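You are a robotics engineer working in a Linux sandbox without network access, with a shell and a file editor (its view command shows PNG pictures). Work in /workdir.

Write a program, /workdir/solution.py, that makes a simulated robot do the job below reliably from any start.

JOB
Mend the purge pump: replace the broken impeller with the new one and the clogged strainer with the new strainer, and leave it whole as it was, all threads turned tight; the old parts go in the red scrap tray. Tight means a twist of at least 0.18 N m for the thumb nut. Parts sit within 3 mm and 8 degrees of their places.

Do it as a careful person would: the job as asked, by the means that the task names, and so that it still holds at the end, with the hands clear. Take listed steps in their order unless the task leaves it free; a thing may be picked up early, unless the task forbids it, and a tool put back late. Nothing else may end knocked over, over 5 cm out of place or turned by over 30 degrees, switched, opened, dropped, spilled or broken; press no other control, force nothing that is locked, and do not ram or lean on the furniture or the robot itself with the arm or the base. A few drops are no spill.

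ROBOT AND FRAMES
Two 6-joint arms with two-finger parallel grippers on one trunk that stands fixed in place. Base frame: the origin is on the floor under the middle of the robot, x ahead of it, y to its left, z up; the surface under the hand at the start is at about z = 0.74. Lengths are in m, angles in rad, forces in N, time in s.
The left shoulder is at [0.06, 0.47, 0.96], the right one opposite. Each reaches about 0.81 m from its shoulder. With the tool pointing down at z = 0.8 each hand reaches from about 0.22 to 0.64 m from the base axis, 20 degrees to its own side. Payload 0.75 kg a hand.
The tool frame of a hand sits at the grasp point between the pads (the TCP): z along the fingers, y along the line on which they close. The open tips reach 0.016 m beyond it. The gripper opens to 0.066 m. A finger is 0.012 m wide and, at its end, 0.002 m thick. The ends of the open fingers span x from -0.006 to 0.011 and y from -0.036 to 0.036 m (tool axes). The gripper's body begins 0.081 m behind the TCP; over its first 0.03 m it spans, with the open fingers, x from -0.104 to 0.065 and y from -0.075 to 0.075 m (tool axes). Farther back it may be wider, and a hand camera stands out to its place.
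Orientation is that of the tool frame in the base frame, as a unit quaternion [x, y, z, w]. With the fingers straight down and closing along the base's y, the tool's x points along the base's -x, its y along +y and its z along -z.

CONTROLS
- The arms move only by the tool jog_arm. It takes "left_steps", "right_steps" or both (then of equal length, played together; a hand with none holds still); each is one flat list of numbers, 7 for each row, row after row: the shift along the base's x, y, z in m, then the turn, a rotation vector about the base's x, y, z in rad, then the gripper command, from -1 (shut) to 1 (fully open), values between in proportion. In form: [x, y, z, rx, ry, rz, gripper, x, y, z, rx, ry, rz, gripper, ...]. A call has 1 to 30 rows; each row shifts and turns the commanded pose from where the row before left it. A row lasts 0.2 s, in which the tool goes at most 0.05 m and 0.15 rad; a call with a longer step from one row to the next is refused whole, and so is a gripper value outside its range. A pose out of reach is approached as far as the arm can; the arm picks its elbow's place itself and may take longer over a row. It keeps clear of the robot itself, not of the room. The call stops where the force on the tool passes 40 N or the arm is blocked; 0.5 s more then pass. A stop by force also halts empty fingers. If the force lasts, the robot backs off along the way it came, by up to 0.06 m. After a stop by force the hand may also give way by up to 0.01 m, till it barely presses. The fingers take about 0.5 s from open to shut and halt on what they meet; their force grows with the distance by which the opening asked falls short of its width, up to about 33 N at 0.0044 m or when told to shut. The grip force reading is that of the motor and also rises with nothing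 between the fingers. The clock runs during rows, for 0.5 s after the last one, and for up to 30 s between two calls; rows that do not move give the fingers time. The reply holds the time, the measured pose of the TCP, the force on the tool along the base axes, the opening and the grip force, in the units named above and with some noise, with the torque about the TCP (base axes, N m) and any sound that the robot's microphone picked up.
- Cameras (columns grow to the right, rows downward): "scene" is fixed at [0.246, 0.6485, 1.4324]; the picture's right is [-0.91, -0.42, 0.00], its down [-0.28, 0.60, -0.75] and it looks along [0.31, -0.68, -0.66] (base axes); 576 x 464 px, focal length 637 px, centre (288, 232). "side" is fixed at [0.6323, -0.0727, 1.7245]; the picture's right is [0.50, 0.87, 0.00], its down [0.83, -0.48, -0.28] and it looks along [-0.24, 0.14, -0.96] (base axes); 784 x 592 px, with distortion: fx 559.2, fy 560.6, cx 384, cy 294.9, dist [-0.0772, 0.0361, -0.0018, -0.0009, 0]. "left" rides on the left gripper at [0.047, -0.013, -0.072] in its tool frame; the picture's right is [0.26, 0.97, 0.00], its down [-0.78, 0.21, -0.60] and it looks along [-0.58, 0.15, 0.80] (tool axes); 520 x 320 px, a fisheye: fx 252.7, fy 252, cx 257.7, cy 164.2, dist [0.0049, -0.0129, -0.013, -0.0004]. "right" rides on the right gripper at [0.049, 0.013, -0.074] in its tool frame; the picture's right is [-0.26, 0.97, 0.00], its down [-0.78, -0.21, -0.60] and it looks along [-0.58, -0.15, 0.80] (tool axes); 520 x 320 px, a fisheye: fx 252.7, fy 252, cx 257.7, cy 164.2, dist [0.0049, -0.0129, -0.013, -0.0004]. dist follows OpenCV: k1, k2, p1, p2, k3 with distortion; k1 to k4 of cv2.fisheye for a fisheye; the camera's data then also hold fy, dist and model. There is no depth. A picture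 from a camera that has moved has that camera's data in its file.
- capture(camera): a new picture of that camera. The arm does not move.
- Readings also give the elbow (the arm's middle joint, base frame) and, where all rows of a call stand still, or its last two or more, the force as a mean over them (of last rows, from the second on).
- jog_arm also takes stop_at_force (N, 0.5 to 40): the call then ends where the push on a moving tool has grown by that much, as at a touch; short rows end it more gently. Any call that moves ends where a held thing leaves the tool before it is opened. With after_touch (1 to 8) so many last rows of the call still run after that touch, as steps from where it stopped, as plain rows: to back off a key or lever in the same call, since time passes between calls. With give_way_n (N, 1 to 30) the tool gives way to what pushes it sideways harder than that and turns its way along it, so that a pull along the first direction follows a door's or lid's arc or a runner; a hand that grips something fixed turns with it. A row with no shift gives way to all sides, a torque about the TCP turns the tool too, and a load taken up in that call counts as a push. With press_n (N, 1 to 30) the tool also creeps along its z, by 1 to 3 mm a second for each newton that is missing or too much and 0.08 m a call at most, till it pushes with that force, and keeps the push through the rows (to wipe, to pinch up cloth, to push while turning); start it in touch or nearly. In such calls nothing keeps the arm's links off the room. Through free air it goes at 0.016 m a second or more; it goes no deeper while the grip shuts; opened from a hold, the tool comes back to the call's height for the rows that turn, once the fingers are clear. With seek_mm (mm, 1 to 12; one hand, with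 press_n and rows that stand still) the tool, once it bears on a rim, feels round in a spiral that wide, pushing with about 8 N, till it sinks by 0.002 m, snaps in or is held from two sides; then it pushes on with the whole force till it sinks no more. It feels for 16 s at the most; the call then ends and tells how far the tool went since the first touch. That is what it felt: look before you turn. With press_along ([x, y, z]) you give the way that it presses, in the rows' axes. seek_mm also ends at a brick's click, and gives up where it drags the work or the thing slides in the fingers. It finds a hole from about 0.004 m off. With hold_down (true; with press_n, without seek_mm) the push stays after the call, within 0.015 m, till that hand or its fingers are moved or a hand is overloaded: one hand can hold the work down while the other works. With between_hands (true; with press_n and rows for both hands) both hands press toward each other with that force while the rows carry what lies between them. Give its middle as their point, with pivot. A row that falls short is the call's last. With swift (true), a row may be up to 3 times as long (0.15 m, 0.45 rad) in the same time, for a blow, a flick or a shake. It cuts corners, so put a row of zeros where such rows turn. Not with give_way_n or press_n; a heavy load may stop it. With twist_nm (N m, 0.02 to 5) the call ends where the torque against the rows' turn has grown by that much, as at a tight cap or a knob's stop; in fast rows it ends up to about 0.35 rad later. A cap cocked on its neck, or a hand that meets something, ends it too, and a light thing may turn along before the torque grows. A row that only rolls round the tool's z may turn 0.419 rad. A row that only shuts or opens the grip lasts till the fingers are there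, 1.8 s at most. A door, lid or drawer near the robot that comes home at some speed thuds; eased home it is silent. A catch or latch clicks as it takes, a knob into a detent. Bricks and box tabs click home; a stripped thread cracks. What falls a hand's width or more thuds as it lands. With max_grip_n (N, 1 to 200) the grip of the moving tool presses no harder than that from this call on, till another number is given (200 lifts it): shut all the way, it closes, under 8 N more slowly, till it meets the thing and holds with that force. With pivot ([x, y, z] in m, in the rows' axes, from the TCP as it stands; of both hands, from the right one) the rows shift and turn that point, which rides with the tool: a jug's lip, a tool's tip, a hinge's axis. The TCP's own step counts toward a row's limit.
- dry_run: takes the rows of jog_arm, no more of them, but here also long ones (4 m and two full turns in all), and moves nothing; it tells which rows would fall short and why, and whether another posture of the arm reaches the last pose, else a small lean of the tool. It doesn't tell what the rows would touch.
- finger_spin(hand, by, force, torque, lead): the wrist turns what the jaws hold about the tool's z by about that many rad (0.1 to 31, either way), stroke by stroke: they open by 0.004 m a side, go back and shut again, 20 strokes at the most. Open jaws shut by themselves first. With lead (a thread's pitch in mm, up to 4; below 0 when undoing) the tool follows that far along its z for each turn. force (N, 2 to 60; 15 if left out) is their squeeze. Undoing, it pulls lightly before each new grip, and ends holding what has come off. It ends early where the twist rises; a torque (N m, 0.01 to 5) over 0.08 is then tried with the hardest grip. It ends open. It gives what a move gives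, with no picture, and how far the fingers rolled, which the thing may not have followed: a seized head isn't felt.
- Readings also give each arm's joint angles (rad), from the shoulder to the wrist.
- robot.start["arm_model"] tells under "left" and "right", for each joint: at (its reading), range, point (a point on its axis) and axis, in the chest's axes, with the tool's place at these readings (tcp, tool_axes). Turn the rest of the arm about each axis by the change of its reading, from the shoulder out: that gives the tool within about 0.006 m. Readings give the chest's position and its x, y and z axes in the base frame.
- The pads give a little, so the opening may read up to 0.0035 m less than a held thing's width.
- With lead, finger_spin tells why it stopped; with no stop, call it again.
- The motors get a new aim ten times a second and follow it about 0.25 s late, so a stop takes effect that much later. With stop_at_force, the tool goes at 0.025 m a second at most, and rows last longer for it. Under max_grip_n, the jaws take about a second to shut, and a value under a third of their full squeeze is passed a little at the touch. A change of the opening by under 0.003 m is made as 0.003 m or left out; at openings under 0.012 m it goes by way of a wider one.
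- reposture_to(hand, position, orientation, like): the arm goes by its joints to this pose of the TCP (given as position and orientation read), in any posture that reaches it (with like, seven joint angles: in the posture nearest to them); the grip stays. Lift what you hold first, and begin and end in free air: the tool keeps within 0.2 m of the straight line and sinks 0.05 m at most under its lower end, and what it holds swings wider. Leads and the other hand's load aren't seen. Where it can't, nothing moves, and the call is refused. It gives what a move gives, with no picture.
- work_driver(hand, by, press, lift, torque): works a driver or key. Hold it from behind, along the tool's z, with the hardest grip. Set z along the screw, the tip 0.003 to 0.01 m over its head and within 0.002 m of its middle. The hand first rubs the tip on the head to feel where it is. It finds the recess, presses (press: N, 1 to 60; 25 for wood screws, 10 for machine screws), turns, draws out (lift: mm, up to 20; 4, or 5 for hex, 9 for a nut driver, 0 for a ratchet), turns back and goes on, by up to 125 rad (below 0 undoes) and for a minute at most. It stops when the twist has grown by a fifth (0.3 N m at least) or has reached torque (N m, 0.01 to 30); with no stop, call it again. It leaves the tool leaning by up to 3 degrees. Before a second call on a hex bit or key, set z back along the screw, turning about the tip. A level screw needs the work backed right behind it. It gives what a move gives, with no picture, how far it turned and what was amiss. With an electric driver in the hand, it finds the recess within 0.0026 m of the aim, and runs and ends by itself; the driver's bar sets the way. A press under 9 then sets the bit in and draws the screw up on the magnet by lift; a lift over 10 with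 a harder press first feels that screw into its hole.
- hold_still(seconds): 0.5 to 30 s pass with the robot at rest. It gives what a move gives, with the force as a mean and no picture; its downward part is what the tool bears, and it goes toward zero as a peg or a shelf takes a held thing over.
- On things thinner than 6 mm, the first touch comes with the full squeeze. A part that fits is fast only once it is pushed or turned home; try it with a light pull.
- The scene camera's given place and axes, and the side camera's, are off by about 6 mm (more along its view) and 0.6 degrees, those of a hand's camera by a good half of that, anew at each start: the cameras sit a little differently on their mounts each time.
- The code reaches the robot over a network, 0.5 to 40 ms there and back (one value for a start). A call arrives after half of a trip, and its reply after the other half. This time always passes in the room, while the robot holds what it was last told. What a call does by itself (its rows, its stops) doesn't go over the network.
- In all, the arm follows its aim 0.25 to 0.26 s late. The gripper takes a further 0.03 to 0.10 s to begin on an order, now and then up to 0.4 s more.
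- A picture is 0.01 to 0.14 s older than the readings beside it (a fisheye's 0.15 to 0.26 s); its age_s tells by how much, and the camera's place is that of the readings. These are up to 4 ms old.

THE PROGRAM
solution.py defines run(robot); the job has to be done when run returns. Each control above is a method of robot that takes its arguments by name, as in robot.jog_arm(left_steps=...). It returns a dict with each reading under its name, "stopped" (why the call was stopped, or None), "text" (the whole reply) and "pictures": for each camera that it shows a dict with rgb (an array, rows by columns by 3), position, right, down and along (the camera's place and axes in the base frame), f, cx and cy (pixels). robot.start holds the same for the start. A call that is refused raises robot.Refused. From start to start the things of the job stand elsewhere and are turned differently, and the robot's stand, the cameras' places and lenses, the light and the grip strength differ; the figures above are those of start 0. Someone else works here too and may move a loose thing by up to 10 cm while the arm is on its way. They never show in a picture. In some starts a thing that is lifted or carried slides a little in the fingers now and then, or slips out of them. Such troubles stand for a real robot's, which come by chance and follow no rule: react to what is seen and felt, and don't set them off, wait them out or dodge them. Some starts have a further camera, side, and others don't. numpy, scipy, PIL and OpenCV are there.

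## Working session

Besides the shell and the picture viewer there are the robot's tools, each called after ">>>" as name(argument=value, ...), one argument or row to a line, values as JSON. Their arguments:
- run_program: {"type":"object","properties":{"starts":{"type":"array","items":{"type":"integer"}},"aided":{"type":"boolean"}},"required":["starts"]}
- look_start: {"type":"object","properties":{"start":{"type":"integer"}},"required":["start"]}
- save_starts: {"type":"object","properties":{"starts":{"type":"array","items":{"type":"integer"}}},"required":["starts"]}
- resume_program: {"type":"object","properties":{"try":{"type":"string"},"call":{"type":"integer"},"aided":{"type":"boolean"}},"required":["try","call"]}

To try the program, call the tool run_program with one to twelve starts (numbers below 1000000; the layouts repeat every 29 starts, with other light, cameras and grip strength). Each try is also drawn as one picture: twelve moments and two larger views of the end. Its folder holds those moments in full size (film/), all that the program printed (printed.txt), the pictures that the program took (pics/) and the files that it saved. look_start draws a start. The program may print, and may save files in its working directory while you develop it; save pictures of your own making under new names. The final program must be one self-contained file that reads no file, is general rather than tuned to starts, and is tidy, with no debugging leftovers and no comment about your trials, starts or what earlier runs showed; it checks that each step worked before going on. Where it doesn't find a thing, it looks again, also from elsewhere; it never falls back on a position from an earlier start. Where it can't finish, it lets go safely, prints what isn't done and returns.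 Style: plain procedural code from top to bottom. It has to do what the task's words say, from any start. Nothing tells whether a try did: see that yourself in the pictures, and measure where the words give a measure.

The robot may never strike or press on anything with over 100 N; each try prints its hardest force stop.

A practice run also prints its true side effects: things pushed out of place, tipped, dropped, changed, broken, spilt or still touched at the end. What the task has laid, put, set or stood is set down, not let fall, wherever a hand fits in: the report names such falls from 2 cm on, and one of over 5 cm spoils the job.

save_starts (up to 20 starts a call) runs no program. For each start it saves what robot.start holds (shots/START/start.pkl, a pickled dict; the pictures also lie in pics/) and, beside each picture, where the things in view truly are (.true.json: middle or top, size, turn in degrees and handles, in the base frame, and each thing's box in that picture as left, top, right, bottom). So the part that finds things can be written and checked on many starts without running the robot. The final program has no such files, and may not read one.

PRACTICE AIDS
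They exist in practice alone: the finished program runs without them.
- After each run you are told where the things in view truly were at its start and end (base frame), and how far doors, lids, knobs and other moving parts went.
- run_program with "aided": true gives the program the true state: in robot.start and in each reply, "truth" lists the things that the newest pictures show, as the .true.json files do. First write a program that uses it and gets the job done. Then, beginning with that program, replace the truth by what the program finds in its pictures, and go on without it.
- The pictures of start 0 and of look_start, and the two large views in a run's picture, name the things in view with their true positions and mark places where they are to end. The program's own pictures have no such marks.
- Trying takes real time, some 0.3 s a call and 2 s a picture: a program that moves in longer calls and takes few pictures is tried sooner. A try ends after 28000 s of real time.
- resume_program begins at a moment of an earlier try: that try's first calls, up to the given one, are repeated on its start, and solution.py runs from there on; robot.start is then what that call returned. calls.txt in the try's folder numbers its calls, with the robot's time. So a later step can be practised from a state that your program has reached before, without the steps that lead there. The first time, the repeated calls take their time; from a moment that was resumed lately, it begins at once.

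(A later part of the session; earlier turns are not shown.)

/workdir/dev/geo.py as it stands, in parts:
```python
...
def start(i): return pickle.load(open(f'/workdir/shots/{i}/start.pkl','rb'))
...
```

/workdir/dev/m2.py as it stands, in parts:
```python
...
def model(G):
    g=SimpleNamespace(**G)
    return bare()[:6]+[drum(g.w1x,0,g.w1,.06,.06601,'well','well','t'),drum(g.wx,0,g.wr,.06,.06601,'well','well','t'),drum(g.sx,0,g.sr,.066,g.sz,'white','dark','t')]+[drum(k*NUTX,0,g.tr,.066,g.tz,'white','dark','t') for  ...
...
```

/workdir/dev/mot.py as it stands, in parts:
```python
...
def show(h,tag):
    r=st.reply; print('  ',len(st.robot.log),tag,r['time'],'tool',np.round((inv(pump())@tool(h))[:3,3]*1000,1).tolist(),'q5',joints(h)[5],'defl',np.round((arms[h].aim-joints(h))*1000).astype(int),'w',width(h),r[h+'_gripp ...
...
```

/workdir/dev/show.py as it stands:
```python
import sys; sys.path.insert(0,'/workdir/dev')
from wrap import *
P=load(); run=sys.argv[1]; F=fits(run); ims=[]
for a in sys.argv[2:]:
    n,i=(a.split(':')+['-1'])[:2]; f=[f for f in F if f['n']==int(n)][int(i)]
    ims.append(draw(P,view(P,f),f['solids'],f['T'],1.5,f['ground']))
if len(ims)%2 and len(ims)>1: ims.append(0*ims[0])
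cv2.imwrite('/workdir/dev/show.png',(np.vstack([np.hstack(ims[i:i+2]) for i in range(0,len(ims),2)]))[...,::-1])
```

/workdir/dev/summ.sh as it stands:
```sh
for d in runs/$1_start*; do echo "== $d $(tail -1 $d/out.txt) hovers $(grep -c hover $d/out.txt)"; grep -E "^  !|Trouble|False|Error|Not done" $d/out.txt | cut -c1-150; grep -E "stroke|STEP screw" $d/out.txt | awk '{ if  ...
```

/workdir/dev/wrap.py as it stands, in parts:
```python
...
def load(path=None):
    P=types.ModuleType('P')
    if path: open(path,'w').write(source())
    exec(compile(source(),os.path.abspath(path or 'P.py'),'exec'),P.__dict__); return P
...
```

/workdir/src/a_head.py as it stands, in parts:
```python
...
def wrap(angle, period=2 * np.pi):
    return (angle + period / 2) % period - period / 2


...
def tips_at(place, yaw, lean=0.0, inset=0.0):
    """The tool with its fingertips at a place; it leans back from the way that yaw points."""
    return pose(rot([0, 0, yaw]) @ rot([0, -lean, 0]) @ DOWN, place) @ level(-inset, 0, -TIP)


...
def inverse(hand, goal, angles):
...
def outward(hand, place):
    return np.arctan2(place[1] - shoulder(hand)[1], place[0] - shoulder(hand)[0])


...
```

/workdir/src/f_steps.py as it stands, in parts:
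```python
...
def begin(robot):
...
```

>>> run_program(
  starts=[100,101,102,103,104,105,106,107,108,109,110,3],
)

```text
start 100: the program ran to its end; ended at 974 s after 626 calls; force stops 0; side effects: none; picture: runs/021_start100/film.png
truly, at the start (base frame, m): purge pump body middle [0.465, -0.025, 0.793], turned -84.0 degrees; new impeller middle [0.525, 0.12, 0.762], turned 22.0 degrees; new strainer middle [0.389, 0.152, 0.763], turned 167.0 degrees; pump cover middle [0.465, -0.025, 0.826], turned -84.0 degrees; thumb nut middle [0.458, 0.041, 0.832], turned -84.0 degrees; thumb nut middle [0.472, -0.091, 0.832], turned -84.0 degrees; red scrap tray top [0.5, -0.205, 0.753], turned -90.0 degrees; red scrap tray middle [0.5, -0.205, 0.761], turned -90.0 degrees; purge pump parts board middle [0.43, 0.03, 0.744], turned -90.0 degrees; folded teal t-shirt middle [0.373, -0.408, 0.771], turned -89.0 degrees; folded teal t-shirt middle [0.367, -0.402, 0.75], turned -91.0 degrees; yellow t-shirt middle [0.594, -0.395, 0.769], its own corners (two of the hem, then the upper outer ends) [[0.642, -0.415, 0.742], [0.576, -0.409, 0.741], [0.508, -0.415, 0.741], [0.659, -0.357, 0.741]], the middle of its top edge [0.539, -0.38, 0.762], 20% lying open
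truly, at the end (base frame, m): purge pump body middle [0.473, -0.032, 0.793], turned -88.0 degrees; new impeller middle [0.472, -0.01, 0.816], turned 6.0 degrees; new strainer middle [0.475, -0.062, 0.817], turned 156.0 degrees; pump cover middle [0.473, -0.031, 0.826], turned -87.0 degrees; thumb nut middle [0.47, 0.034, 0.832], turned 47.0 degrees; thumb nut middle [0.475, -0.098, 0.832], turned 43.0 degrees; broken impeller middle [0.503, -0.228, 0.766], turned -110.0 degrees; clogged strainer middle [0.504, -0.181, 0.767], turned -102.0 degrees; red scrap tray top [0.503, -0.205, 0.753], turned -90.0 degrees; folded teal t-shirt middle [0.373, -0.408, 0.771], turned -89.0 degrees; folded teal t-shirt middle [0.367, -0.402, 0.75], turned -91.0 degrees; red long-sleeved top middle [0.5, 0.448, 0.768], its own corners (two of the hem, then the upper outer ends) [[0.513, 0.364, 0.744], [0.469, 0.373, 0.741], [0.427, 0.452, 0.755], [0.498, 0.508, 0.755]], the middle of its top edge [0.419, 0.469, 0.753], 15% lying open; yellow t-shirt middle [0.594, -0.395, 0.769], its own corners (two of the hem, then the upper outer ends) [[0.642, -0.415, 0.742], [0.576, -0.409, 0.741], [0.508, -0.415, 0.741], [0.659, -0.357, 0.741]], the middle of its top edge [0.539, -0.38, 0.762], 20% lying open; red scrap tray middle [0.503, -0.205, 0.761], turned -90.0 degrees

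start 101: the program ran to its end; ended at 919 s after 598 calls; force stops 0; side effects: none; picture: runs/021_start101/film.png
truly, at the start (base frame, m): purge pump body middle [0.375, 0.033, 0.793], turned -89.0 degrees; new impeller middle [0.5, 0.053, 0.762], turned 20.0 degrees; new strainer middle [0.359, 0.212, 0.763], turned 86.0 degrees; pump cover middle [0.375, 0.033, 0.826], turned -89.0 degrees; thumb nut middle [0.374, 0.099, 0.832], turned -89.0 degrees; thumb nut middle [0.376, -0.033, 0.832], turned -89.0 degrees; red scrap tray top [0.503, -0.154, 0.753], turned -89.0 degrees; red scrap tray middle [0.503, -0.154, 0.761], turned -89.0 degrees; folded teal t-shirt middle [0.373, -0.358, 0.771], turned -89.0 degrees; folded teal t-shirt middle [0.367, -0.353, 0.75], turned -91.0 degrees; purge pump parts board middle [0.431, 0.08, 0.744], turned -89.0 degrees; yellow t-shirt middle [0.593, -0.345, 0.769], its own corners (two of the hem, then the upper outer ends) [[0.642, -0.365, 0.742], [0.576, -0.36, 0.741], [0.508, -0.365, 0.741], [0.659, -0.307, 0.741]], the middle of its top edge [0.539, -0.33, 0.762], 20% lying open
truly, at the end (base frame, m): purge pump body middle [0.375, 0.035, 0.793], turned -88.0 degrees; new impeller middle [0.374, 0.056, 0.816], turned 11.0 degrees; new strainer middle [0.376, 0.006, 0.817], turned 69.0 degrees; pump cover middle [0.376, 0.034, 0.826], turned -88.0 degrees; thumb nut middle [0.372, 0.101, 0.832], turned 83.0 degrees; thumb nut middle [0.377, -0.031, 0.832], turned 2.0 degrees; broken impeller middle [0.508, -0.178, 0.766], turned -114.0 degrees; clogged strainer middle [0.5, -0.131, 0.767], turned -105.0 degrees; red scrap tray top [0.505, -0.154, 0.753], turned -89.0 degrees;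 folded teal t-shirt middle [0.373, -0.358, 0.771], turned -89.0 degrees; folded teal t-shirt middle [0.367, -0.353, 0.75], turned -91.0 degrees; red long-sleeved top middle [0.5, 0.498, 0.768], its own corners (two of the hem, then the upper outer ends) [[0.513, 0.414, 0.744], [0.469, 0.423, 0.741], [0.427, 0.502, 0.755], [0.498, 0.558, 0.755]], the middle of its top edge [0.419, 0.519, 0.753], 15% lying open; yellow t-shirt middle [0.593, -0.345, 0.769], its own corners (two of the hem, then the upper outer ends) [[0.642, -0.365, 0.742], [0.576, -0.36, 0.741], [0.508, -0.365, 0.741], [0.659, -0.307, 0.741]], the middle of its top edge [0.539, -0.33, 0.762], 20% lying open; red scrap tray middle [0.505, -0.154, 0.761], turned -89.0 degrees; purge pump parts board middle [0.432, 0.08, 0.744], turned -89.0 degrees

start 102: the program ran to its end; ended at 1024 s after 659 calls; force stops 0; side effects: none; picture: runs/021_start102/film.png
truly, at the start (base frame, m): purge pump body middle [0.445, -0.005, 0.793], turned -81.0 degrees; new impeller middle [0.586, 0.155, 0.762], turned 8.0 degrees; new strainer middle [0.362, 0.158, 0.763], turned 98.0 degrees; pump cover middle [0.445, -0.005, 0.826], turned -81.0 degrees; thumb nut middle [0.435, 0.061, 0.832], turned -81.0 degrees; thumb nut middle [0.455, -0.07, 0.832], turned -81.0 degrees; red scrap tray top [0.55, -0.255, 0.753], turned -90.0 degrees; purge pump parts board middle [0.48, -0.02, 0.744], turned -90.0 degrees; red scrap tray middle [0.55, -0.255, 0.761], turned -90.0 degrees; red long-sleeved top middle [0.55, 0.398, 0.768], its own corners (two of the hem, then the upper outer ends) [[0.563, 0.314, 0.744], [0.519, 0.323, 0.741], [0.477, 0.402, 0.755], [0.548, 0.458, 0.755]], the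 middle of its top edge [0.469, 0.419, 0.753], 15% lying open
truly, at the end (base frame, m): purge pump body middle [0.441, -0.004, 0.793], turned -79.0 degrees; new impeller middle [0.437, 0.017, 0.816], turned -14.0 degrees; new strainer middle [0.446, -0.032, 0.817], turned 90.0 degrees; pump cover middle [0.442, -0.003, 0.826], turned -79.0 degrees; thumb nut middle [0.429, 0.06, 0.832], turned 60.0 degrees; thumb nut middle [0.454, -0.069, 0.832], turned -12.0 degrees; broken impeller middle [0.554, -0.228, 0.766], turned -109.0 degrees; clogged strainer middle [0.552, -0.278, 0.767], turned -109.0 degrees; red scrap tray top [0.553, -0.254, 0.753], turned -90.0 degrees; folded teal t-shirt middle [0.423, -0.458, 0.771], turned -89.0 degrees; folded teal t-shirt middle [0.416, -0.453, 0.75], turned -91.0 degrees; red long-sleeved top middle [0.55, 0.398, 0.768], its own corners (two of the hem, then the upper outer ends) [[0.563, 0.314, 0.744], [0.519, 0.323, 0.741], [0.477, 0.402, 0.755], [0.548, 0.458, 0.755]], the middle of its top edge [0.469, 0.419, 0.753], 15% lying open; red scrap tray middle [0.553, -0.254, 0.761], turned -90.0 degrees; yellow t-shirt middle [0.643, -0.445, 0.769], its own corners (two of the hem, then the upper outer ends) [[0.692, -0.465, 0.742], [0.626, -0.46, 0.741], [0.558, -0.465, 0.741], [0.709, -0.407, 0.741]], the middle of its top edge [0.589, -0.43, 0.762], 20% lying open

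start 103: the program ran to its end; ended at 991 s after 648 calls; force stops 0; side effects: none; picture: runs/021_start103/film.png
truly, at the start (base frame, m): purge pump body middle [0.406, 0.012, 0.793], turned -114.0 degrees; new impeller middle [0.572, 0.018, 0.762], turned -99.0 degrees; new strainer middle [0.372, 0.196, 0.763], turned -96.0 degrees; pump cover middle [0.406, 0.012, 0.826], turned -114.0 degrees; thumb nut middle [0.433, 0.073, 0.832], turned -114.0 degrees; thumb nut middle [0.379, -0.048, 0.832], turned -114.0 degrees; red scrap tray top [0.5, -0.205, 0.753], turned -90.0 degrees; red scrap tray middle [0.5, -0.205, 0.761], turned -90.0 degrees; purge pump parts board middle [0.43, 0.03, 0.744], turned -90.0 degrees; folded teal t-shirt middle [0.373, -0.408, 0.771], turned -89.0 degrees; folded teal t-shirt middle [0.367, -0.402, 0.75], turned -91.0 degrees
truly, at the end (base frame, m): purge pump body middle [0.409, 0.015, 0.793], turned -113.0 degrees; new impeller middle [0.417, 0.035, 0.816], turned -74.0 degrees; new strainer middle [0.397, -0.012, 0.817], turned -112.0 degrees; pump cover middle [0.41, 0.015, 0.826], turned -113.0 degrees; thumb nut middle [0.435, 0.076, 0.832], turned 17.0 degrees; thumb nut middle [0.382, -0.046, 0.832], turned 13.0 degrees; broken impeller middle [0.503, -0.178, 0.766], turned -133.0 degrees; clogged strainer middle [0.504, -0.228, 0.767], turned -137.0 degrees; red scrap tray top [0.503, -0.202, 0.753], turned -90.0 degrees; folded teal t-shirt middle [0.373, -0.408, 0.771], turned -89.0 degrees; folded teal t-shirt middle [0.367, -0.402, 0.75], turned -91.0 degrees; red long-sleeved top middle [0.5, 0.448, 0.768], its own corners (two of the hem, then the upper outer ends) [[0.513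, 0.364, 0.744], [0.469, 0.373, 0.741], [0.427, 0.452, 0.755], [0.498, 0.508, 0.755]], the middle of its top edge [0.419, 0.469, 0.753], 15% lying open; yellow t-shirt middle [0.594, -0.395, 0.769], its own corners (two of the hem, then the upper outer ends) [[0.642, -0.415, 0.742], [0.576, -0.409, 0.741], [0.508, -0.415, 0.741], [0.659, -0.357, 0.741]], the middle of its top edge [0.539, -0.38, 0.762], 20% lying open; red scrap tray middle [0.503, -0.202, 0.761], turned -90.0 degrees

start 104: the program ran to its end; ended at 1053 s after 678 calls; force stops 0; side effects: none; picture: runs/021_start104/film.png
truly, at the start (base frame, m): purge pump body middle [0.446, -0.041, 0.793], turned -86.0 degrees; new impeller middle [0.469, 0.212, 0.762], turned -9.0 degrees; new strainer middle [0.405, 0.175, 0.763], turned -18.0 degrees; pump cover middle [0.446, -0.041, 0.826], turned -86.0 degrees; thumb nut middle [0.441, 0.025, 0.832], turned -86.0 degrees; thumb nut middle [0.451, -0.107, 0.832], turned -86.0 degrees; red scrap tray top [0.5, -0.255, 0.753], turned -90.0 degrees; purge pump parts board middle [0.43, -0.02, 0.744], turned -90.0 degrees; red scrap tray middle [0.5, -0.255, 0.761], turned -90.0 degrees; folded teal t-shirt middle [0.373, -0.458, 0.771], turned -89.0 degrees; folded teal t-shirt middle [0.367, -0.452, 0.75], turned -91.0 degrees; yellow t-shirt middle [0.594, -0.445, 0.769], its own corners (two of the hem, then the upper outer ends) [[0.642, -0.465, 0.742], [0.576, -0.459, 0.741], [0.508, -0.465, 0.741], [0.659, -0.407, 0.741]], the middle of its top edge [0.539, -0.43, 0.762], 20% lying open; red long-sleeved top middle [0.5, 0.398, 0.768], its own corners (two of the hem, then the upper outer ends) [[0.513, 0.314,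 0.744], [0.469, 0.323, 0.741], [0.427, 0.402, 0.755], [0.498, 0.458, 0.755]], the middle of its top edge [0.419, 0.419, 0.753], 15% lying open
truly, at the end (base frame, m): purge pump body middle [0.45, -0.045, 0.793], turned -85.0 degrees; new impeller middle [0.448, -0.024, 0.816], turned -28.0 degrees; new strainer middle [0.453, -0.074, 0.817], turned -41.0 degrees; pump cover middle [0.451, -0.044, 0.826], turned -85.0 degrees; thumb nut middle [0.445, 0.02, 0.832], turned 67.0 degrees; thumb nut middle [0.456, -0.111, 0.832], turned 69.0 degrees; broken impeller middle [0.506, -0.276, 0.766], turned -116.0 degrees; clogged strainer middle [0.505, -0.228, 0.767], turned -107.0 degrees; red scrap tray top [0.503, -0.255, 0.753], turned -90.0 degrees; folded teal t-shirt middle [0.373, -0.458, 0.771], turned -89.0 degrees; folded teal t-shirt middle [0.367, -0.452, 0.75], turned -91.0 degrees; red long-sleeved top middle [0.5, 0.398, 0.768], its own corners (two of the hem, then the upper outer ends) [[0.513, 0.314, 0.744], [0.469, 0.323, 0.741], [0.427, 0.402, 0.755], [0.498, 0.458, 0.755]], the middle of its top edge [0.419, 0.419, 0.753], 15% lying open; red scrap tray middle [0.503, -0.255, 0.761], turned -90.0 degrees; yellow t-shirt middle [0.594, -0.445, 0.769], its own corners (two of the hem, then the upper outer ends) [[0.642, -0.465, 0.742], [0.576, -0.459, 0.741], [0.508, -0.465, 0.741], [0.659, -0.407, 0.741]], the middle of its top edge [0.539, -0.43, 0.762], 20% lying open

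start 105: the program ran to its end; ended at 1065 s after 706 calls; force stops 0; side effects: none; picture: runs/021_start105/film.png
truly, at the start (base frame, m): purge pump body middle [0.439, -0.06, 0.793], turned -120.0 degrees; new impeller middle [0.534, 0.21, 0.762], turned 37.0 degrees; new strainer middle [0.471, 0.106, 0.763], turned 116.0 degrees; pump cover middle [0.439, -0.06, 0.826], turned -120.0 degrees; thumb nut middle [0.472, -0.003, 0.832], turned -120.0 degrees; thumb nut middle [0.406, -0.117, 0.832], turned -120.0 degrees; red scrap tray top [0.55, -0.255, 0.753], turned -90.0 degrees; purge pump parts board middle [0.48, -0.02, 0.744], turned -90.0 degrees; red scrap tray middle [0.55, -0.255, 0.761], turned -90.0 degrees; folded teal t-shirt middle [0.423, -0.458, 0.771], turned -89.0 degrees; folded teal t-shirt middle [0.416, -0.453, 0.75], turned -91.0 degrees
truly, at the end (base frame, m): purge pump body middle [0.443, -0.06, 0.793], turned -120.0 degrees; new impeller middle [0.454, -0.041, 0.816], turned 8.0 degrees; new strainer middle [0.428, -0.084, 0.817], turned 93.0 degrees; pump cover middle [0.444, -0.059, 0.826], turned -120.0 degrees; thumb nut middle [0.477, -0.003, 0.832], turned -113.0 degrees; thumb nut middle [0.41, -0.116, 0.832], turned -70.0 degrees; broken impeller middle [0.555, -0.276, 0.766], turned -148.0 degrees; clogged strainer middle [0.553, -0.229, 0.767], turned -143.0 degrees; red scrap tray top [0.553, -0.255, 0.753], turned -90.0 degrees; folded teal t-shirt middle [0.423, -0.458, 0.771], turned -89.0 degrees; folded teal t-shirt middle [0.416, -0.453, 0.75], turned -91.0 degrees; red long-sleeved top middle [0.55, 0.398, 0.768], its own corners (two of the hem, then the upper outer ends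) [[0.563, 0.314, 0.744], [0.519, 0.323, 0.741], [0.477, 0.402, 0.755], [0.548, 0.458, 0.755]], the middle of its top edge [0.469, 0.419, 0.753], 15% lying open; red scrap tray middle [0.553, -0.255, 0.761], turned -90.0 degrees; yellow t-shirt middle [0.643, -0.445, 0.769], its own corners (two of the hem, then the upper outer ends) [[0.692, -0.465, 0.742], [0.626, -0.46, 0.741], [0.558, -0.465, 0.741], [0.709, -0.407, 0.741]], the middle of its top edge [0.589, -0.43, 0.762], 20% lying open

start 106: the program ran to its end; ended at 882 s after 581 calls; force stops 0; side effects: none; picture: runs/021_start106/film.png
truly, at the start (base frame, m): purge pump body middle [0.316, -0.088, 0.793], turned -80.0 degrees; new impeller middle [0.476, 0.102, 0.762], turned -95.0 degrees; new strainer middle [0.36, 0.045, 0.763], turned -90.0 degrees; pump cover middle [0.316, -0.088, 0.826], turned -80.0 degrees; thumb nut middle [0.304, -0.023, 0.832], turned -80.0 degrees; thumb nut middle [0.328, -0.153, 0.832], turned -80.0 degrees; red scrap tray top [0.487, -0.066, 0.753], turned 92.0 degrees; purge pump parts board middle [0.38, -0.12, 0.744], turned -90.0 degrees; red scrap tray middle [0.487, -0.066, 0.761], turned 92.0 degrees; red long-sleeved top middle [0.45, 0.298, 0.768], its own corners (two of the hem, then the upper outer ends) [[0.463, 0.214, 0.744], [0.419, 0.223, 0.741], [0.377, 0.302, 0.755], [0.448, 0.358, 0.755]], the middle of its top edge [0.369, 0.319, 0.753], 15% lying open
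truly, at the end (base frame, m): purge pump body middle [0.317, -0.088, 0.793], turned -80.0 degrees; new impeller middle [0.313, -0.066, 0.816], turned -133.0 degrees; new strainer middle [0.322, -0.116, 0.817], turned -103.0 degrees; pump cover middle [0.318, -0.087, 0.826], turned -80.0 degrees; thumb nut middle [0.306, -0.023, 0.832], turned 98.0 degrees; thumb nut middle [0.328, -0.153, 0.832], turned 72.0 degrees; broken impeller middle [0.488, -0.04, 0.766], turned -92.0 degrees; clogged strainer middle [0.487, -0.093, 0.767], turned -91.0 degrees; red scrap tray top [0.488, -0.066, 0.753], turned 92.0 degrees; folded teal t-shirt middle [0.323, -0.558, 0.771], turned -89.0 degrees; folded teal t-shirt middle [0.316, -0.553, 0.75], turned -91.0 degrees; red long-sleeved top middle [0.45, 0.298, 0.768], its own corners (two of the hem, then the upper outer ends) [[0.463, 0.214, 0.744], [0.419, 0.223, 0.741], [0.377, 0.302, 0.755], [0.448, 0.358, 0.755]], the middle of its top edge [0.369, 0.319, 0.753], 15% lying open; yellow t-shirt middle [0.543, -0.545, 0.769], its own corners (two of the hem, then the upper outer ends) [[0.592, -0.565, 0.742], [0.526, -0.56, 0.741], [0.458, -0.565, 0.741], [0.609, -0.507, 0.741]], the middle of its top edge [0.489, -0.53, 0.762], 20% lying open; purge pump parts board middle [0.381, -0.121, 0.744], turned -90.0 degrees

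start 107: the program ran to its end; ended at 1035 s after 681 calls; force stops 0; side effects: none; picture: runs/021_start107/film.png
truly, at the start (base frame, m): purge pump body middle [0.461, 0.065, 0.793], turned -89.0 degrees; new impeller middle [0.518, 0.291, 0.762], turned 34.0 degrees; new strainer middle [0.441, 0.212, 0.763], turned -7.0 degrees; pump cover middle [0.461, 0.065, 0.826], turned -89.0 degrees; thumb nut middle [0.459, 0.131, 0.832], turned -89.0 degrees; thumb nut middle [0.462, -0.001, 0.832], turned -89.0 degrees; red scrap tray top [0.6, -0.205, 0.753], turned -90.0 degrees; purge pump parts board middle [0.53, 0.03, 0.744], turned -90.0 degrees; red scrap tray middle [0.6, -0.205, 0.761], turned -90.0 degrees; folded teal t-shirt middle [0.473, -0.408, 0.771], turned -89.0 degrees; folded teal t-shirt middle [0.467, -0.403, 0.75], turned -91.0 degrees
truly, at the end (base frame, m): purge pump body middle [0.46, 0.066, 0.793], turned -89.0 degrees; new impeller middle [0.46, 0.088, 0.816], turned 6.0 degrees; new strainer middle [0.46, 0.038, 0.817], turned -27.0 degrees; pump cover middle [0.461, 0.067, 0.826], turned -89.0 degrees; thumb nut middle [0.458, 0.132, 0.832], turned 33.0 degrees; thumb nut middle [0.462, 0.0, 0.832], turned 52.0 degrees; broken impeller middle [0.601, -0.233, 0.766], turned -122.0 degrees; clogged strainer middle [0.604, -0.18, 0.767], turned -113.0 degrees; red scrap tray top [0.602, -0.206, 0.753], turned -90.0 degrees; folded teal t-shirt middle [0.473, -0.408, 0.771], turned -89.0 degrees; folded teal t-shirt middle [0.467, -0.403, 0.75], turned -91.0 degrees; red long-sleeved top middle [0.6, 0.448, 0.768], its own corners (two of the hem, then the upper outer ends) [[0.613, 0.364, 0.744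], [0.569, 0.373, 0.741], [0.527, 0.452, 0.755], [0.598, 0.508, 0.755]], the middle of its top edge [0.519, 0.469, 0.753], 15% lying open

start 108: the program ran to its end; ended at 1026 s after 661 calls; force stops 0; side effects: none; picture: runs/021_start108/film.png
truly, at the start (base frame, m): purge pump body middle [0.471, 0.042, 0.793], turned -90.0 degrees; new impeller middle [0.617, 0.235, 0.762], turned -166.0 degrees; new strainer middle [0.457, 0.173, 0.763], turned 89.0 degrees; pump cover middle [0.471, 0.043, 0.826], turned -90.0 degrees; thumb nut middle [0.471, 0.108, 0.832], turned -90.0 degrees; thumb nut middle [0.471, -0.024, 0.832], turned -90.0 degrees; red scrap tray top [0.55, -0.155, 0.753], turned -90.0 degrees; purge pump parts board middle [0.48, 0.08, 0.744], turned -90.0 degrees; red scrap tray middle [0.55, -0.155, 0.761], turned -90.0 degrees; folded teal t-shirt middle [0.423, -0.358, 0.771], turned -89.0 degrees; folded teal t-shirt middle [0.417, -0.352, 0.75], turned -91.0 degrees
truly, at the end (base frame, m): purge pump body middle [0.473, 0.044, 0.793], turned -89.0 degrees; new impeller middle [0.472, 0.065, 0.816], turned 151.0 degrees; new strainer middle [0.473, 0.014, 0.817], turned 70.0 degrees; pump cover middle [0.474, 0.043, 0.826], turned -89.0 degrees; thumb nut middle [0.472, 0.11, 0.832], turned 69.0 degrees; thumb nut middle [0.474, -0.022, 0.832], turned -54.0 degrees; broken impeller middle [0.554, -0.178, 0.766], turned -112.0 degrees; clogged strainer middle [0.553, -0.128, 0.767], turned -103.0 degrees; red scrap tray top [0.553, -0.155, 0.753], turned -90.0 degrees; folded teal t-shirt middle [0.423, -0.358, 0.771], turned -89.0 degrees; folded teal t-shirt middle [0.417, -0.352, 0.75], turned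 -91.0 degrees; red long-sleeved top middle [0.55, 0.498, 0.768], its own corners (two of the hem, then the upper outer ends) [[0.563, 0.414, 0.744], [0.519, 0.423, 0.741], [0.477, 0.502, 0.755], [0.548, 0.558, 0.755]], the middle of its top edge [0.469, 0.519, 0.753], 15% lying open; yellow t-shirt middle [0.644, -0.345, 0.769], its own corners (two of the hem, then the upper outer ends) [[0.692, -0.365, 0.742], [0.626, -0.359, 0.741], [0.558, -0.365, 0.741], [0.709, -0.307, 0.741]], the middle of its top edge [0.589, -0.33, 0.762], 20% lying open; red scrap tray middle [0.553, -0.155, 0.761], turned -90.0 degrees

start 109: the program ran to its end; ended at 994 s after 651 calls; force stops 0; side effects: none; picture: runs/021_start109/film.png
truly, at the start (base frame, m): purge pump body middle [0.438, 0.02, 0.793], turned -92.0 degrees; new impeller middle [0.583, 0.165, 0.762], turned 89.0 degrees; new strainer middle [0.386, 0.242, 0.763], turned -159.0 degrees; pump cover middle [0.438, 0.02, 0.826], turned -92.0 degrees; thumb nut middle [0.441, 0.086, 0.832], turned -92.0 degrees; thumb nut middle [0.436, -0.046, 0.832], turned -92.0 degrees; red scrap tray top [0.5, -0.205, 0.753], turned -90.0 degrees; purge pump parts board middle [0.43, 0.03, 0.744], turned -90.0 degrees; red scrap tray middle [0.5, -0.205, 0.761], turned -90.0 degrees; folded teal t-shirt middle [0.373, -0.408, 0.771], turned -89.0 degrees; folded teal t-shirt middle [0.367, -0.403, 0.75], turned -91.0 degrees; red long-sleeved top middle [0.5, 0.448, 0.768], its own corners (two of the hem, then the upper outer ends) [[0.513, 0.364, 0.744], [0.469, 0.373, 0.741], [0.427, 0.452, 0.755], [0.498, 0.508, 0.755]], the middle of its top edge [0.419, 0.469, 0.753], 15% lying open
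truly, at the end (base frame, m): purge pump body middle [0.433, 0.007, 0.793], turned -90.0 degrees; new impeller middle [0.433, 0.029, 0.816], turned 65.0 degrees; new strainer middle [0.433, -0.022, 0.817], turned -177.0 degrees; pump cover middle [0.434, 0.006, 0.826], turned -90.0 degrees; thumb nut middle [0.433, 0.073, 0.832], turned 95.0 degrees; thumb nut middle [0.433, -0.059, 0.832], turned -72.0 degrees; broken impeller middle [0.503, -0.182, 0.766], turned -110.0 degrees; clogged strainer middle [0.499, -0.233, 0.767], turned -111.0 degrees; red scrap tray top [0.502, -0.206, 0.753], turned -90.0 degrees; folded teal t-shirt middle [0.373, -0.408, 0.771], turned -89.0 degrees; folded teal t-shirt middle [0.367, -0.403, 0.75], turned -91.0 degrees; red long-sleeved top middle [0.5, 0.448, 0.768], its own corners (two of the hem, then the upper outer ends) [[0.513, 0.364, 0.744], [0.469, 0.373, 0.741], [0.427, 0.452, 0.755], [0.498, 0.508, 0.755]], the middle of its top edge [0.419, 0.469, 0.753], 15% lying open; yellow t-shirt middle [0.593, -0.395, 0.769], its own corners (two of the hem, then the upper outer ends) [[0.642, -0.415, 0.742], [0.576, -0.41, 0.741], [0.508, -0.415, 0.741], [0.659, -0.357, 0.741]], the middle of its top edge [0.539, -0.38, 0.762], 20% lying open; red scrap tray middle [0.502, -0.206, 0.761], turned -90.0 degrees

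start 110: the program ran to its end; ended at 1075 s after 715 calls; force stops 0; side effects: none; picture: runs/021_start110/film.png
truly, at the start (base frame, m): purge pump body middle [0.475, 0.04, 0.793], turned -64.0 degrees; new impeller middle [0.586, 0.265, 0.762], turned 177.0 degrees; new strainer middle [0.383, 0.194, 0.763], turned -172.0 degrees; pump cover middle [0.475, 0.04, 0.826], turned -64.0 degrees; thumb nut middle [0.446, 0.099, 0.832], turned -64.0 degrees; thumb nut middle [0.505, -0.02, 0.832], turned -64.0 degrees; red scrap tray top [0.55, -0.205, 0.753], turned -90.0 degrees; purge pump parts board middle [0.48, 0.03, 0.744], turned -90.0 degrees; red long-sleeved top middle [0.55, 0.448, 0.768], its own corners (two of the hem, then the upper outer ends) [[0.563, 0.364, 0.744], [0.519, 0.373, 0.741], [0.477, 0.452, 0.755], [0.548, 0.508, 0.755]], the middle of its top edge [0.469, 0.469, 0.753], 15% lying open; red scrap tray middle [0.55, -0.205, 0.761], turned -90.0 degrees; folded teal t-shirt middle [0.423, -0.408, 0.771], turned -89.0 degrees
truly, at the end (base frame, m): purge pump body middle [0.471, 0.036, 0.793], turned -63.0 degrees; new impeller middle [0.461, 0.055, 0.816], turned 144.0 degrees; new strainer middle [0.484, 0.01, 0.817], turned 173.0 degrees; pump cover middle [0.472, 0.037, 0.826], turned -63.0 degrees; thumb nut middle [0.441, 0.094, 0.832], turned 85.0 degrees; thumb nut middle [0.502, -0.023, 0.832], turned -67.0 degrees; broken impeller middle [0.557, -0.231, 0.766], turned -87.0 degrees; clogged strainer middle [0.557, -0.178, 0.767], turned -78.0 degrees; red scrap tray top [0.555, -0.206, 0.753], turned -90.0 degrees; folded teal t-shirt middle [0.423, -0.408, 0.771], turned -89.0 degrees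; folded teal t-shirt middle [0.417, -0.402, 0.75], turned -91.0 degrees; red long-sleeved top middle [0.55, 0.448, 0.768], its own corners (two of the hem, then the upper outer ends) [[0.563, 0.364, 0.744], [0.519, 0.373, 0.741], [0.477, 0.452, 0.755], [0.548, 0.508, 0.755]], the middle of its top edge [0.469, 0.469, 0.753], 15% lying open; red scrap tray middle [0.555, -0.206, 0.761], turned -90.0 degrees; yellow t-shirt middle [0.644, -0.395, 0.769], its own corners (two of the hem, then the upper outer ends) [[0.692, -0.415, 0.742], [0.626, -0.409, 0.741], [0.558, -0.415, 0.741], [0.709, -0.357, 0.741]], the middle of its top edge [0.589, -0.38, 0.762], 20% lying open

start 3: the program ran to its end; ended at 449 s after 273 calls; force stops 0; side effects: none; picture: runs/021_start3/film.png
truly, at the start (base frame, m): purge pump body middle [0.388, 0.005, 0.793], turned -72.0 degrees; new impeller middle [0.521, 0.227, 0.762], turned -70.0 degrees; new strainer middle [0.373, 0.224, 0.763], turned 51.0 degrees; pump cover middle [0.388, 0.005, 0.826], turned -72.0 degrees; thumb nut middle [0.368, 0.068, 0.832], turned -72.0 degrees; thumb nut middle [0.407, -0.058, 0.832], turned -72.0 degrees; red scrap tray top [0.5, -0.205, 0.753], turned -90.0 degrees; purge pump parts board middle [0.43, 0.03, 0.744], turned -90.0 degrees; red scrap tray middle [0.5, -0.205, 0.761], turned -90.0 degrees; folded teal t-shirt middle [0.373, -0.408, 0.771], turned -89.0 degrees
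truly, at the end (base frame, m): purge pump body middle [0.388, 0.006, 0.793], turned -72.0 degrees; new impeller middle [0.521, 0.226, 0.762], turned -70.0 degrees; new strainer middle [0.374, 0.223, 0.763], turned 51.0 degrees; pump cover middle [0.388, 0.006, 0.826], turned -72.0 degrees; thumb nut middle [0.317, 0.116, 0.758], turned -158.0 degrees; thumb nut middle [0.408, -0.057, 0.832], turned -72.0 degrees; red scrap tray top [0.501, -0.206, 0.753], turned -90.0 degrees; folded teal t-shirt middle [0.373, -0.408, 0.771], turned -89.0 degrees; folded teal t-shirt middle [0.367, -0.402, 0.75], turned -91.0 degrees; red long-sleeved top middle [0.5, 0.448, 0.768], its own corners (two of the hem, then the upper outer ends) [[0.513, 0.364, 0.744], [0.469, 0.373, 0.741], [0.427, 0.452, 0.755], [0.498, 0.508, 0.755]], the middle of its top edge [0.419, 0.469, 0.753], 15% lying open; yellow t-shirt middle [0.594, -0.395, 0.769], its own corners (two of the hem, then the upper outer ends) [[0.642, -0.415, 0.742], [0.576, -0.409, 0.741], [0.508, -0.415, 0.741], [0.659, -0.357, 0.741]], the middle of its top edge [0.539, -0.38, 0.762], 20% lying open; red scrap tray middle [0.501, -0.206, 0.761], turned -90.0 degrees
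```

```bash
cd /workdir; cp -r src dev/src_v4; bash dev/summ.sh 021 | cut -c1-130; grep -B4 -A12 "^  !" runs/021_start3/out.txt | cut -c1-110 | head -24; cat > dev/slip.py <<'E'
import pickle,numpy as np,sys
log=pickle.load(open(f'/workdir/runs/{sys.argv[1]}/log.pkl','rb'))[0]
for i,e in enumerate(log):
  if e[3]['stopped']:
    for n,name,kw,r in log[i-4:i+1]:
        h='left' if 'left_steps' in kw else 'right'; S=np.array(kw[h+'_steps']).reshape(-1,7); print(n,r['time'],r[h+'_position'],r[h+'_width'],len(S),(S[:,:3].sum(0)*1000).round(),r['stopped'] or '')
E
python3 dev/slip.py 021_start3; ls runs/021_start3/pics | tail -4
```

```text
== runs/021_start100 real 2523 cpu 46 hovers 5
  twist 0.22 0.1 0.43;  twist 0.25 0.32 0.29;
== runs/021_start101 real 2370 cpu 42 hovers 5
  twist 0.19 0.21 0.34;  twist 0.21 0.31 0.41;
== runs/021_start102 real 2776 cpu 46 hovers 5
  twist 0.15 0.28 0.42;  twist 0.18 0.33 0.42;
== runs/021_start103 real 2459 cpu 45 hovers 5
Trouble trying to find the pump and the parts: the new impeller is not to be seen
  twist 0.09 0.29 0.41;  twist 0.25 0.35 0.57;
== runs/021_start104 real 2684 cpu 49 hovers 7
Trouble trying to fit the new strainer: the new strainer does not show where it was
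  twist 0.2 0.12 0.45;  twist 0.27 0.32 0.43;
== runs/021_start105 real 2739 cpu 53 hovers 7
Trouble trying to fit the cover: the pump does not show where it was
  twist 0.24 0.3 0.47;  twist 0.21 0.1 0.46;
== runs/021_start106 real 2290 cpu 42 hovers 5
  twist 0.17 0.3 0.37;  twist 0.34 0.13 0.37;
== runs/021_start107 real 2663 cpu 46 hovers 6
  twist 0.26 0.33 0.38;  twist 0.11 0.34 0.46;
== runs/021_start108 real 2752 cpu 48 hovers 6
  twist 0.14 0.27 0.34;  twist 0.28 0.31 0.47;
== runs/021_start109 real 2516 cpu 46 hovers 6
  twist 0.2 0.23 0.38;  twist 0.19 0.28 0.36;
== runs/021_start110 real 2873 cpu 48 hovers 7
  twist 0.21 0.32 0.41;  twist 0.23 0.29 0.34;
== runs/021_start3 real 1094 cpu 23 hovers 0
  ! 131 stopped in row 4 (left hand): the held thing left the tool; the commanded pose is now the measured one ['stopped in row 4 
Trouble trying to take off the left nut: the left arm stopped in row 4 (left hand): the held thing left the tool; the commanded po
Trouble trying to take off the left nut: the left nut is not to be seen
Trouble trying to take off the left nut: the left nut is not to be seen
Trouble trying to take off the left nut: the left nut is not to be seen
Trouble trying to take off the left nut: the left nut is not to be seen
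STEP take off the left nut False
Not done: take off the left nut; take off the right nut; take off the cover; put the broken impeller in the tray; fit the new impe

   fit 125 see_pump 0.70 d 0.5 0.1 -0.1 | -1 2 2 at 385.9 6.0 748.9
   fit 125 see_nut 0.65 d -0.0 0.0 0.1 | 0 0 0 at 365.4 68.7 829.1
  125 nut tip -65.3 0.8 86.0 defl 2 3 0 0 2 6 w 33.8 Fz 0.3 M -0.05 rise 6.0 seen 6.1
   fit 130 look 0.67 d -0.1 -0.1 0.0 | 3 3 -1 at 365.0 69.6 842.7
  ! 131 stopped in row 4 (left hand): the held thing left the tool; the commanded pose is now the measured one
Trouble trying to take off the left nut: the left arm stopped in row 4 (left hand): the held thing left the to
   spot 149 find_board 0.77 430.0 30.0 -90
   spot 149 spot 1.16 310.0 105.0 0
   fit 152 <genexpr> 0.33 d 5.4 11.9 -1.3 | 0 0 0 at 315.4 116.9 747.7
   fit 152 <genexpr> 0.33 d 5.4 11.8 -1.2 | 0 0 0 at 315.4 116.8 747.8
   spot 152 spot 0.31 433.0 339.0 0
   fit 155 <genexpr> 0.26 d 6.5 30.5 0.3 | 0 0 0 at 439.5 369.5 749.3
   fit 155 <genexpr> 0.25 d 5.4 30.3 0.3 | 0 0 0 at 438.4 369.3 749.3
   spot 155 spot 0.25 409.0 -201.0 0
   fit 159 <genexpr> 0.18 d 23.9 -0.7 0.4 | 0 0 0 at 432.9 -201.7 749.4
   fit 159 <genexpr> 0.18 d 24.0 -0.6 0.3 | 0 0 0 at 433.0 -201.6 749.3
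   spot 159 spot 0.53 421.0 447.0 0
126 215.4 [0.3657, 0.0711, 0.8579] 0.0338 3 [0. 0. 5.] 
127 216.3 [0.3657, 0.0712, 0.858] 0.0247 1 [0. 0. 0.] 
128 218.3 [0.3655, 0.0712, 0.8648] 0.0247 7 [-1.  1.  9.] 
129 220.2 [0.3649, 0.0722, 0.8715] 0.0247 7 [-0.  0.  7.] 
131 223.4 [0.3637, 0.0739, 0.9049] 0.0 4 [-1.  1. 30.] stopped in row 4 (left hand): the held thing left the tool; the commanded pose is now the measured one
304_left.json
304_left.png
308_right.json
308_right.png
```

```bash
cd /workdir; grep -B14 -m1 "Trouble" runs/021_start103/out.txt | cut -c1-100 | grep -v "^$" | awk 'NR%1==0' | uniq -w 14; grep -B5 -A3 -m1 "Trouble" runs/021_start105/out.txt | cut -c1-100; N=$(grep -B1 -m1 Trouble runs/021_start105/out.txt | awk 'NR==1{print $2}'); python3 dev/show.py 021_start105 $N; cp dev/show.png /tmp/a.png; python3 dev/show.py 021_start3 152; python3 -c "
import cv2,numpy as np
cv2.imwrite('dev/show.png',np.hstack([cv2.imread('dev/show.png'),cv2.imread('/tmp/a.png')]))"
```

```text
   fit 49 <genexpr> 0.77 d -5.9 -0.5 -3.8 | -1 1 -34 at 499.1 -207.5 745.2
   spot 49 spot 0.26 376.0 204.0 0
   fit 53 <genexpr> 0.11 d 9.6 -12.6 0.3 | 0 0 0 at 385.6 191.4 749.3
   spot 53 spot 0.25 568.0 15.0 0
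   fit 56 <genexpr> 0.10 d 13.4 5.2 0.6 | 0 0 0 at 581.4 20.2 749.6
   spot 56 spot 0.09 415.0 -288.0 0
   fit 59 <genexpr> 0.13 d 9.6 9.8 0.5 | 0 0 0 at 412.6 363.8 749.5
   spot 59 spot 0.23 472.0 348.0 0
   fit 62 <genexpr> 0.23 d -8.0 15.8 -0.5 | 0 0 0 at 464.0 363.8 748.5
Trouble trying to find the pump and the parts: the new impeller is not to be seen
   fit 399 look 0.48 d -0.2 0.1 -0.1 | -1 -2 -5 at 412.9 -50.2 864.5
   fit 399 see_pump 0.67 d -1.5 -0.8 0.7 | -2 9 -25 at 389.6 -9.5 749.7
   fit 401 look 0.41 d -0.6 0.3 0.3 | -16 -30 6 at 374.9 -36.1 845.7
   fit 401 see_pump 0.45 d -0.3 -1.2 -0.5 | -5 -2 16 at 390.6 -10.5 748.5
   fit 401 see_pump 0.37 d 0.5 -2.3 1.0 | -21 -40 6 at 391.4 -11.6 750.0
Trouble trying to fit the cover: the pump does not show where it was
   fit 407 look 0.73 d 1.1 -0.0 -0.3 | 2 38 2 at 236.5 -240.5 941.7
   fit 409 look 0.71 d 0.0 0.0 -0.2 | 1 2 0 at 325.6 -70.6 940.5
   fit 411 look 0.63 d -0.1 -0.0 0.2 | -1 1 0 at 447.9 -219.2 941.7
```

View /workdir/dev/show.png

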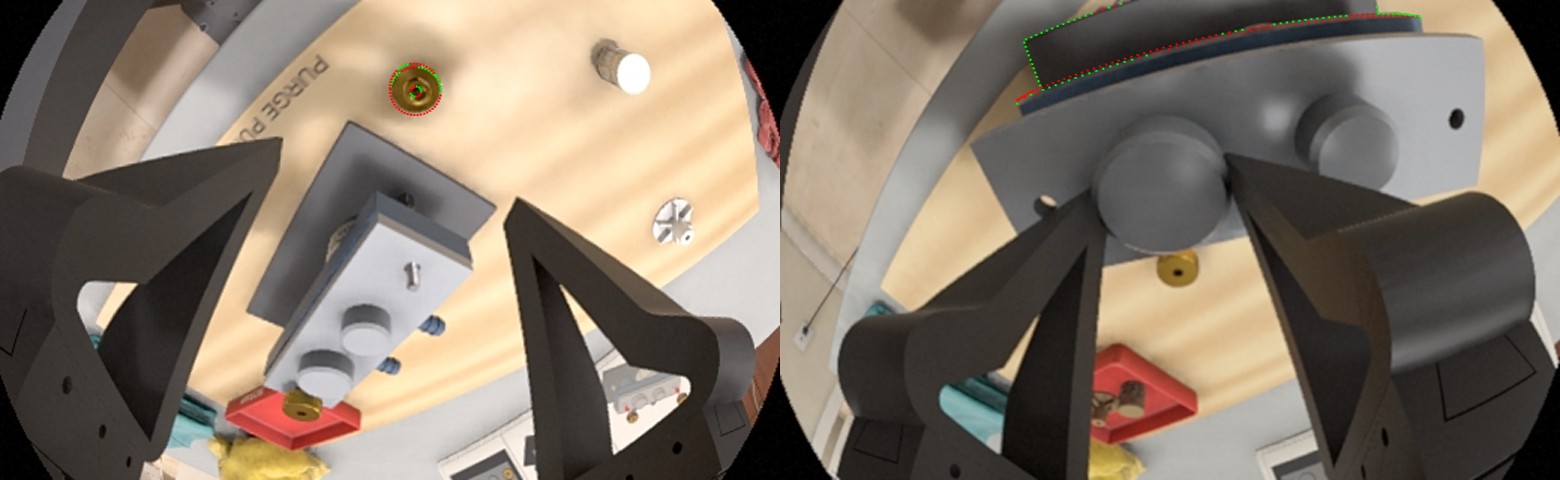

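```bash
cd /workdir; grep -A4 -m1 "Trouble" runs/021_start103/out.txt | cut -c1-90; python3 - <<'E'
import sys; sys.path.insert(0,'/workdir/dev')
from wrap import *
import geo
np.set_printoptions(precision=2,suppress=True,linewidth=150)
P=load(); S=geo.start(0); P.begin(types.SimpleNamespace(start=S))
print(np.array(S['arm_model']['left']['range'])[P.JOINTS].T, P.arms['left'].model.sign,P.arms['right'].model.sign)
pl=[0.33,0.15,0.76]; o=P.outward('left',pl)
for d in (0,.8,1.57,2.3,3.1):
    print(d,[P.inverse('left',P.tips_at(pl,o+d+f,l),np.array([.9,.7,1.1,0,1.35,P.wrap(d+f)])) for f,l in ((0,.8),(np.pi,-.7))])
E
```

```text
Trouble trying to find the pump and the parts: the new impeller is not to be seen
   spot 81 find_board 0.72 430.0 27.0 -90
   spot 81 spot 0.27 568.0 18.0 0
   fit 84 <genexpr> 0.71 d 4.3 -3.0 0.4 | 0 0 0 at 572.3 15.0 749.4
   fit 84 <genexpr> 0.73 d 4.3 -3.0 0.4 | 0 0 0 at 572.3 15.0 749.4
[[-3.05 -1.82  0.03 -3.05 -1.83 -3.05]
 [ 3.05  1.22  3.11  3.05  2.2   3.05]] [1. 1. 1. 1. 1. 1.] [ 1.  1.  1.  1.  1. -1.]
0 [array([ 0.87,  0.47,  2.42, -0.  , -0.54,  0.  ]), array([ 0.87,  0.43,  2.37, -0.  , -0.36, -3.14])]
0.8 [array([ 1.21,  0.55,  2.17, -1.55,  0.71,  2.54]), array([ 1.17,  0.52,  2.15, -1.41,  0.62, -0.78])]
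1.57 [array([ 1.22,  0.76,  1.67, -0.81,  1.2 ,  2.42]), array([ 1.19,  0.71,  1.7 , -0.75,  1.12, -0.78])]
2.3 [array([ 1.09,  0.99,  1.16, -0.43,  1.68,  2.63]), array([ 1.07,  0.92,  1.25, -0.4 ,  1.56, -0.52])]
3.1 [array([ 0.88,  1.15,  0.83, -0.02,  1.96,  3.11]), array([ 0.88,  1.04,  0.99, -0.02,  1.81, -0.03])]
```

```bash
cd /workdir; python3 dev/show.py 021_start103 56 84
```

```text
(no output)
```

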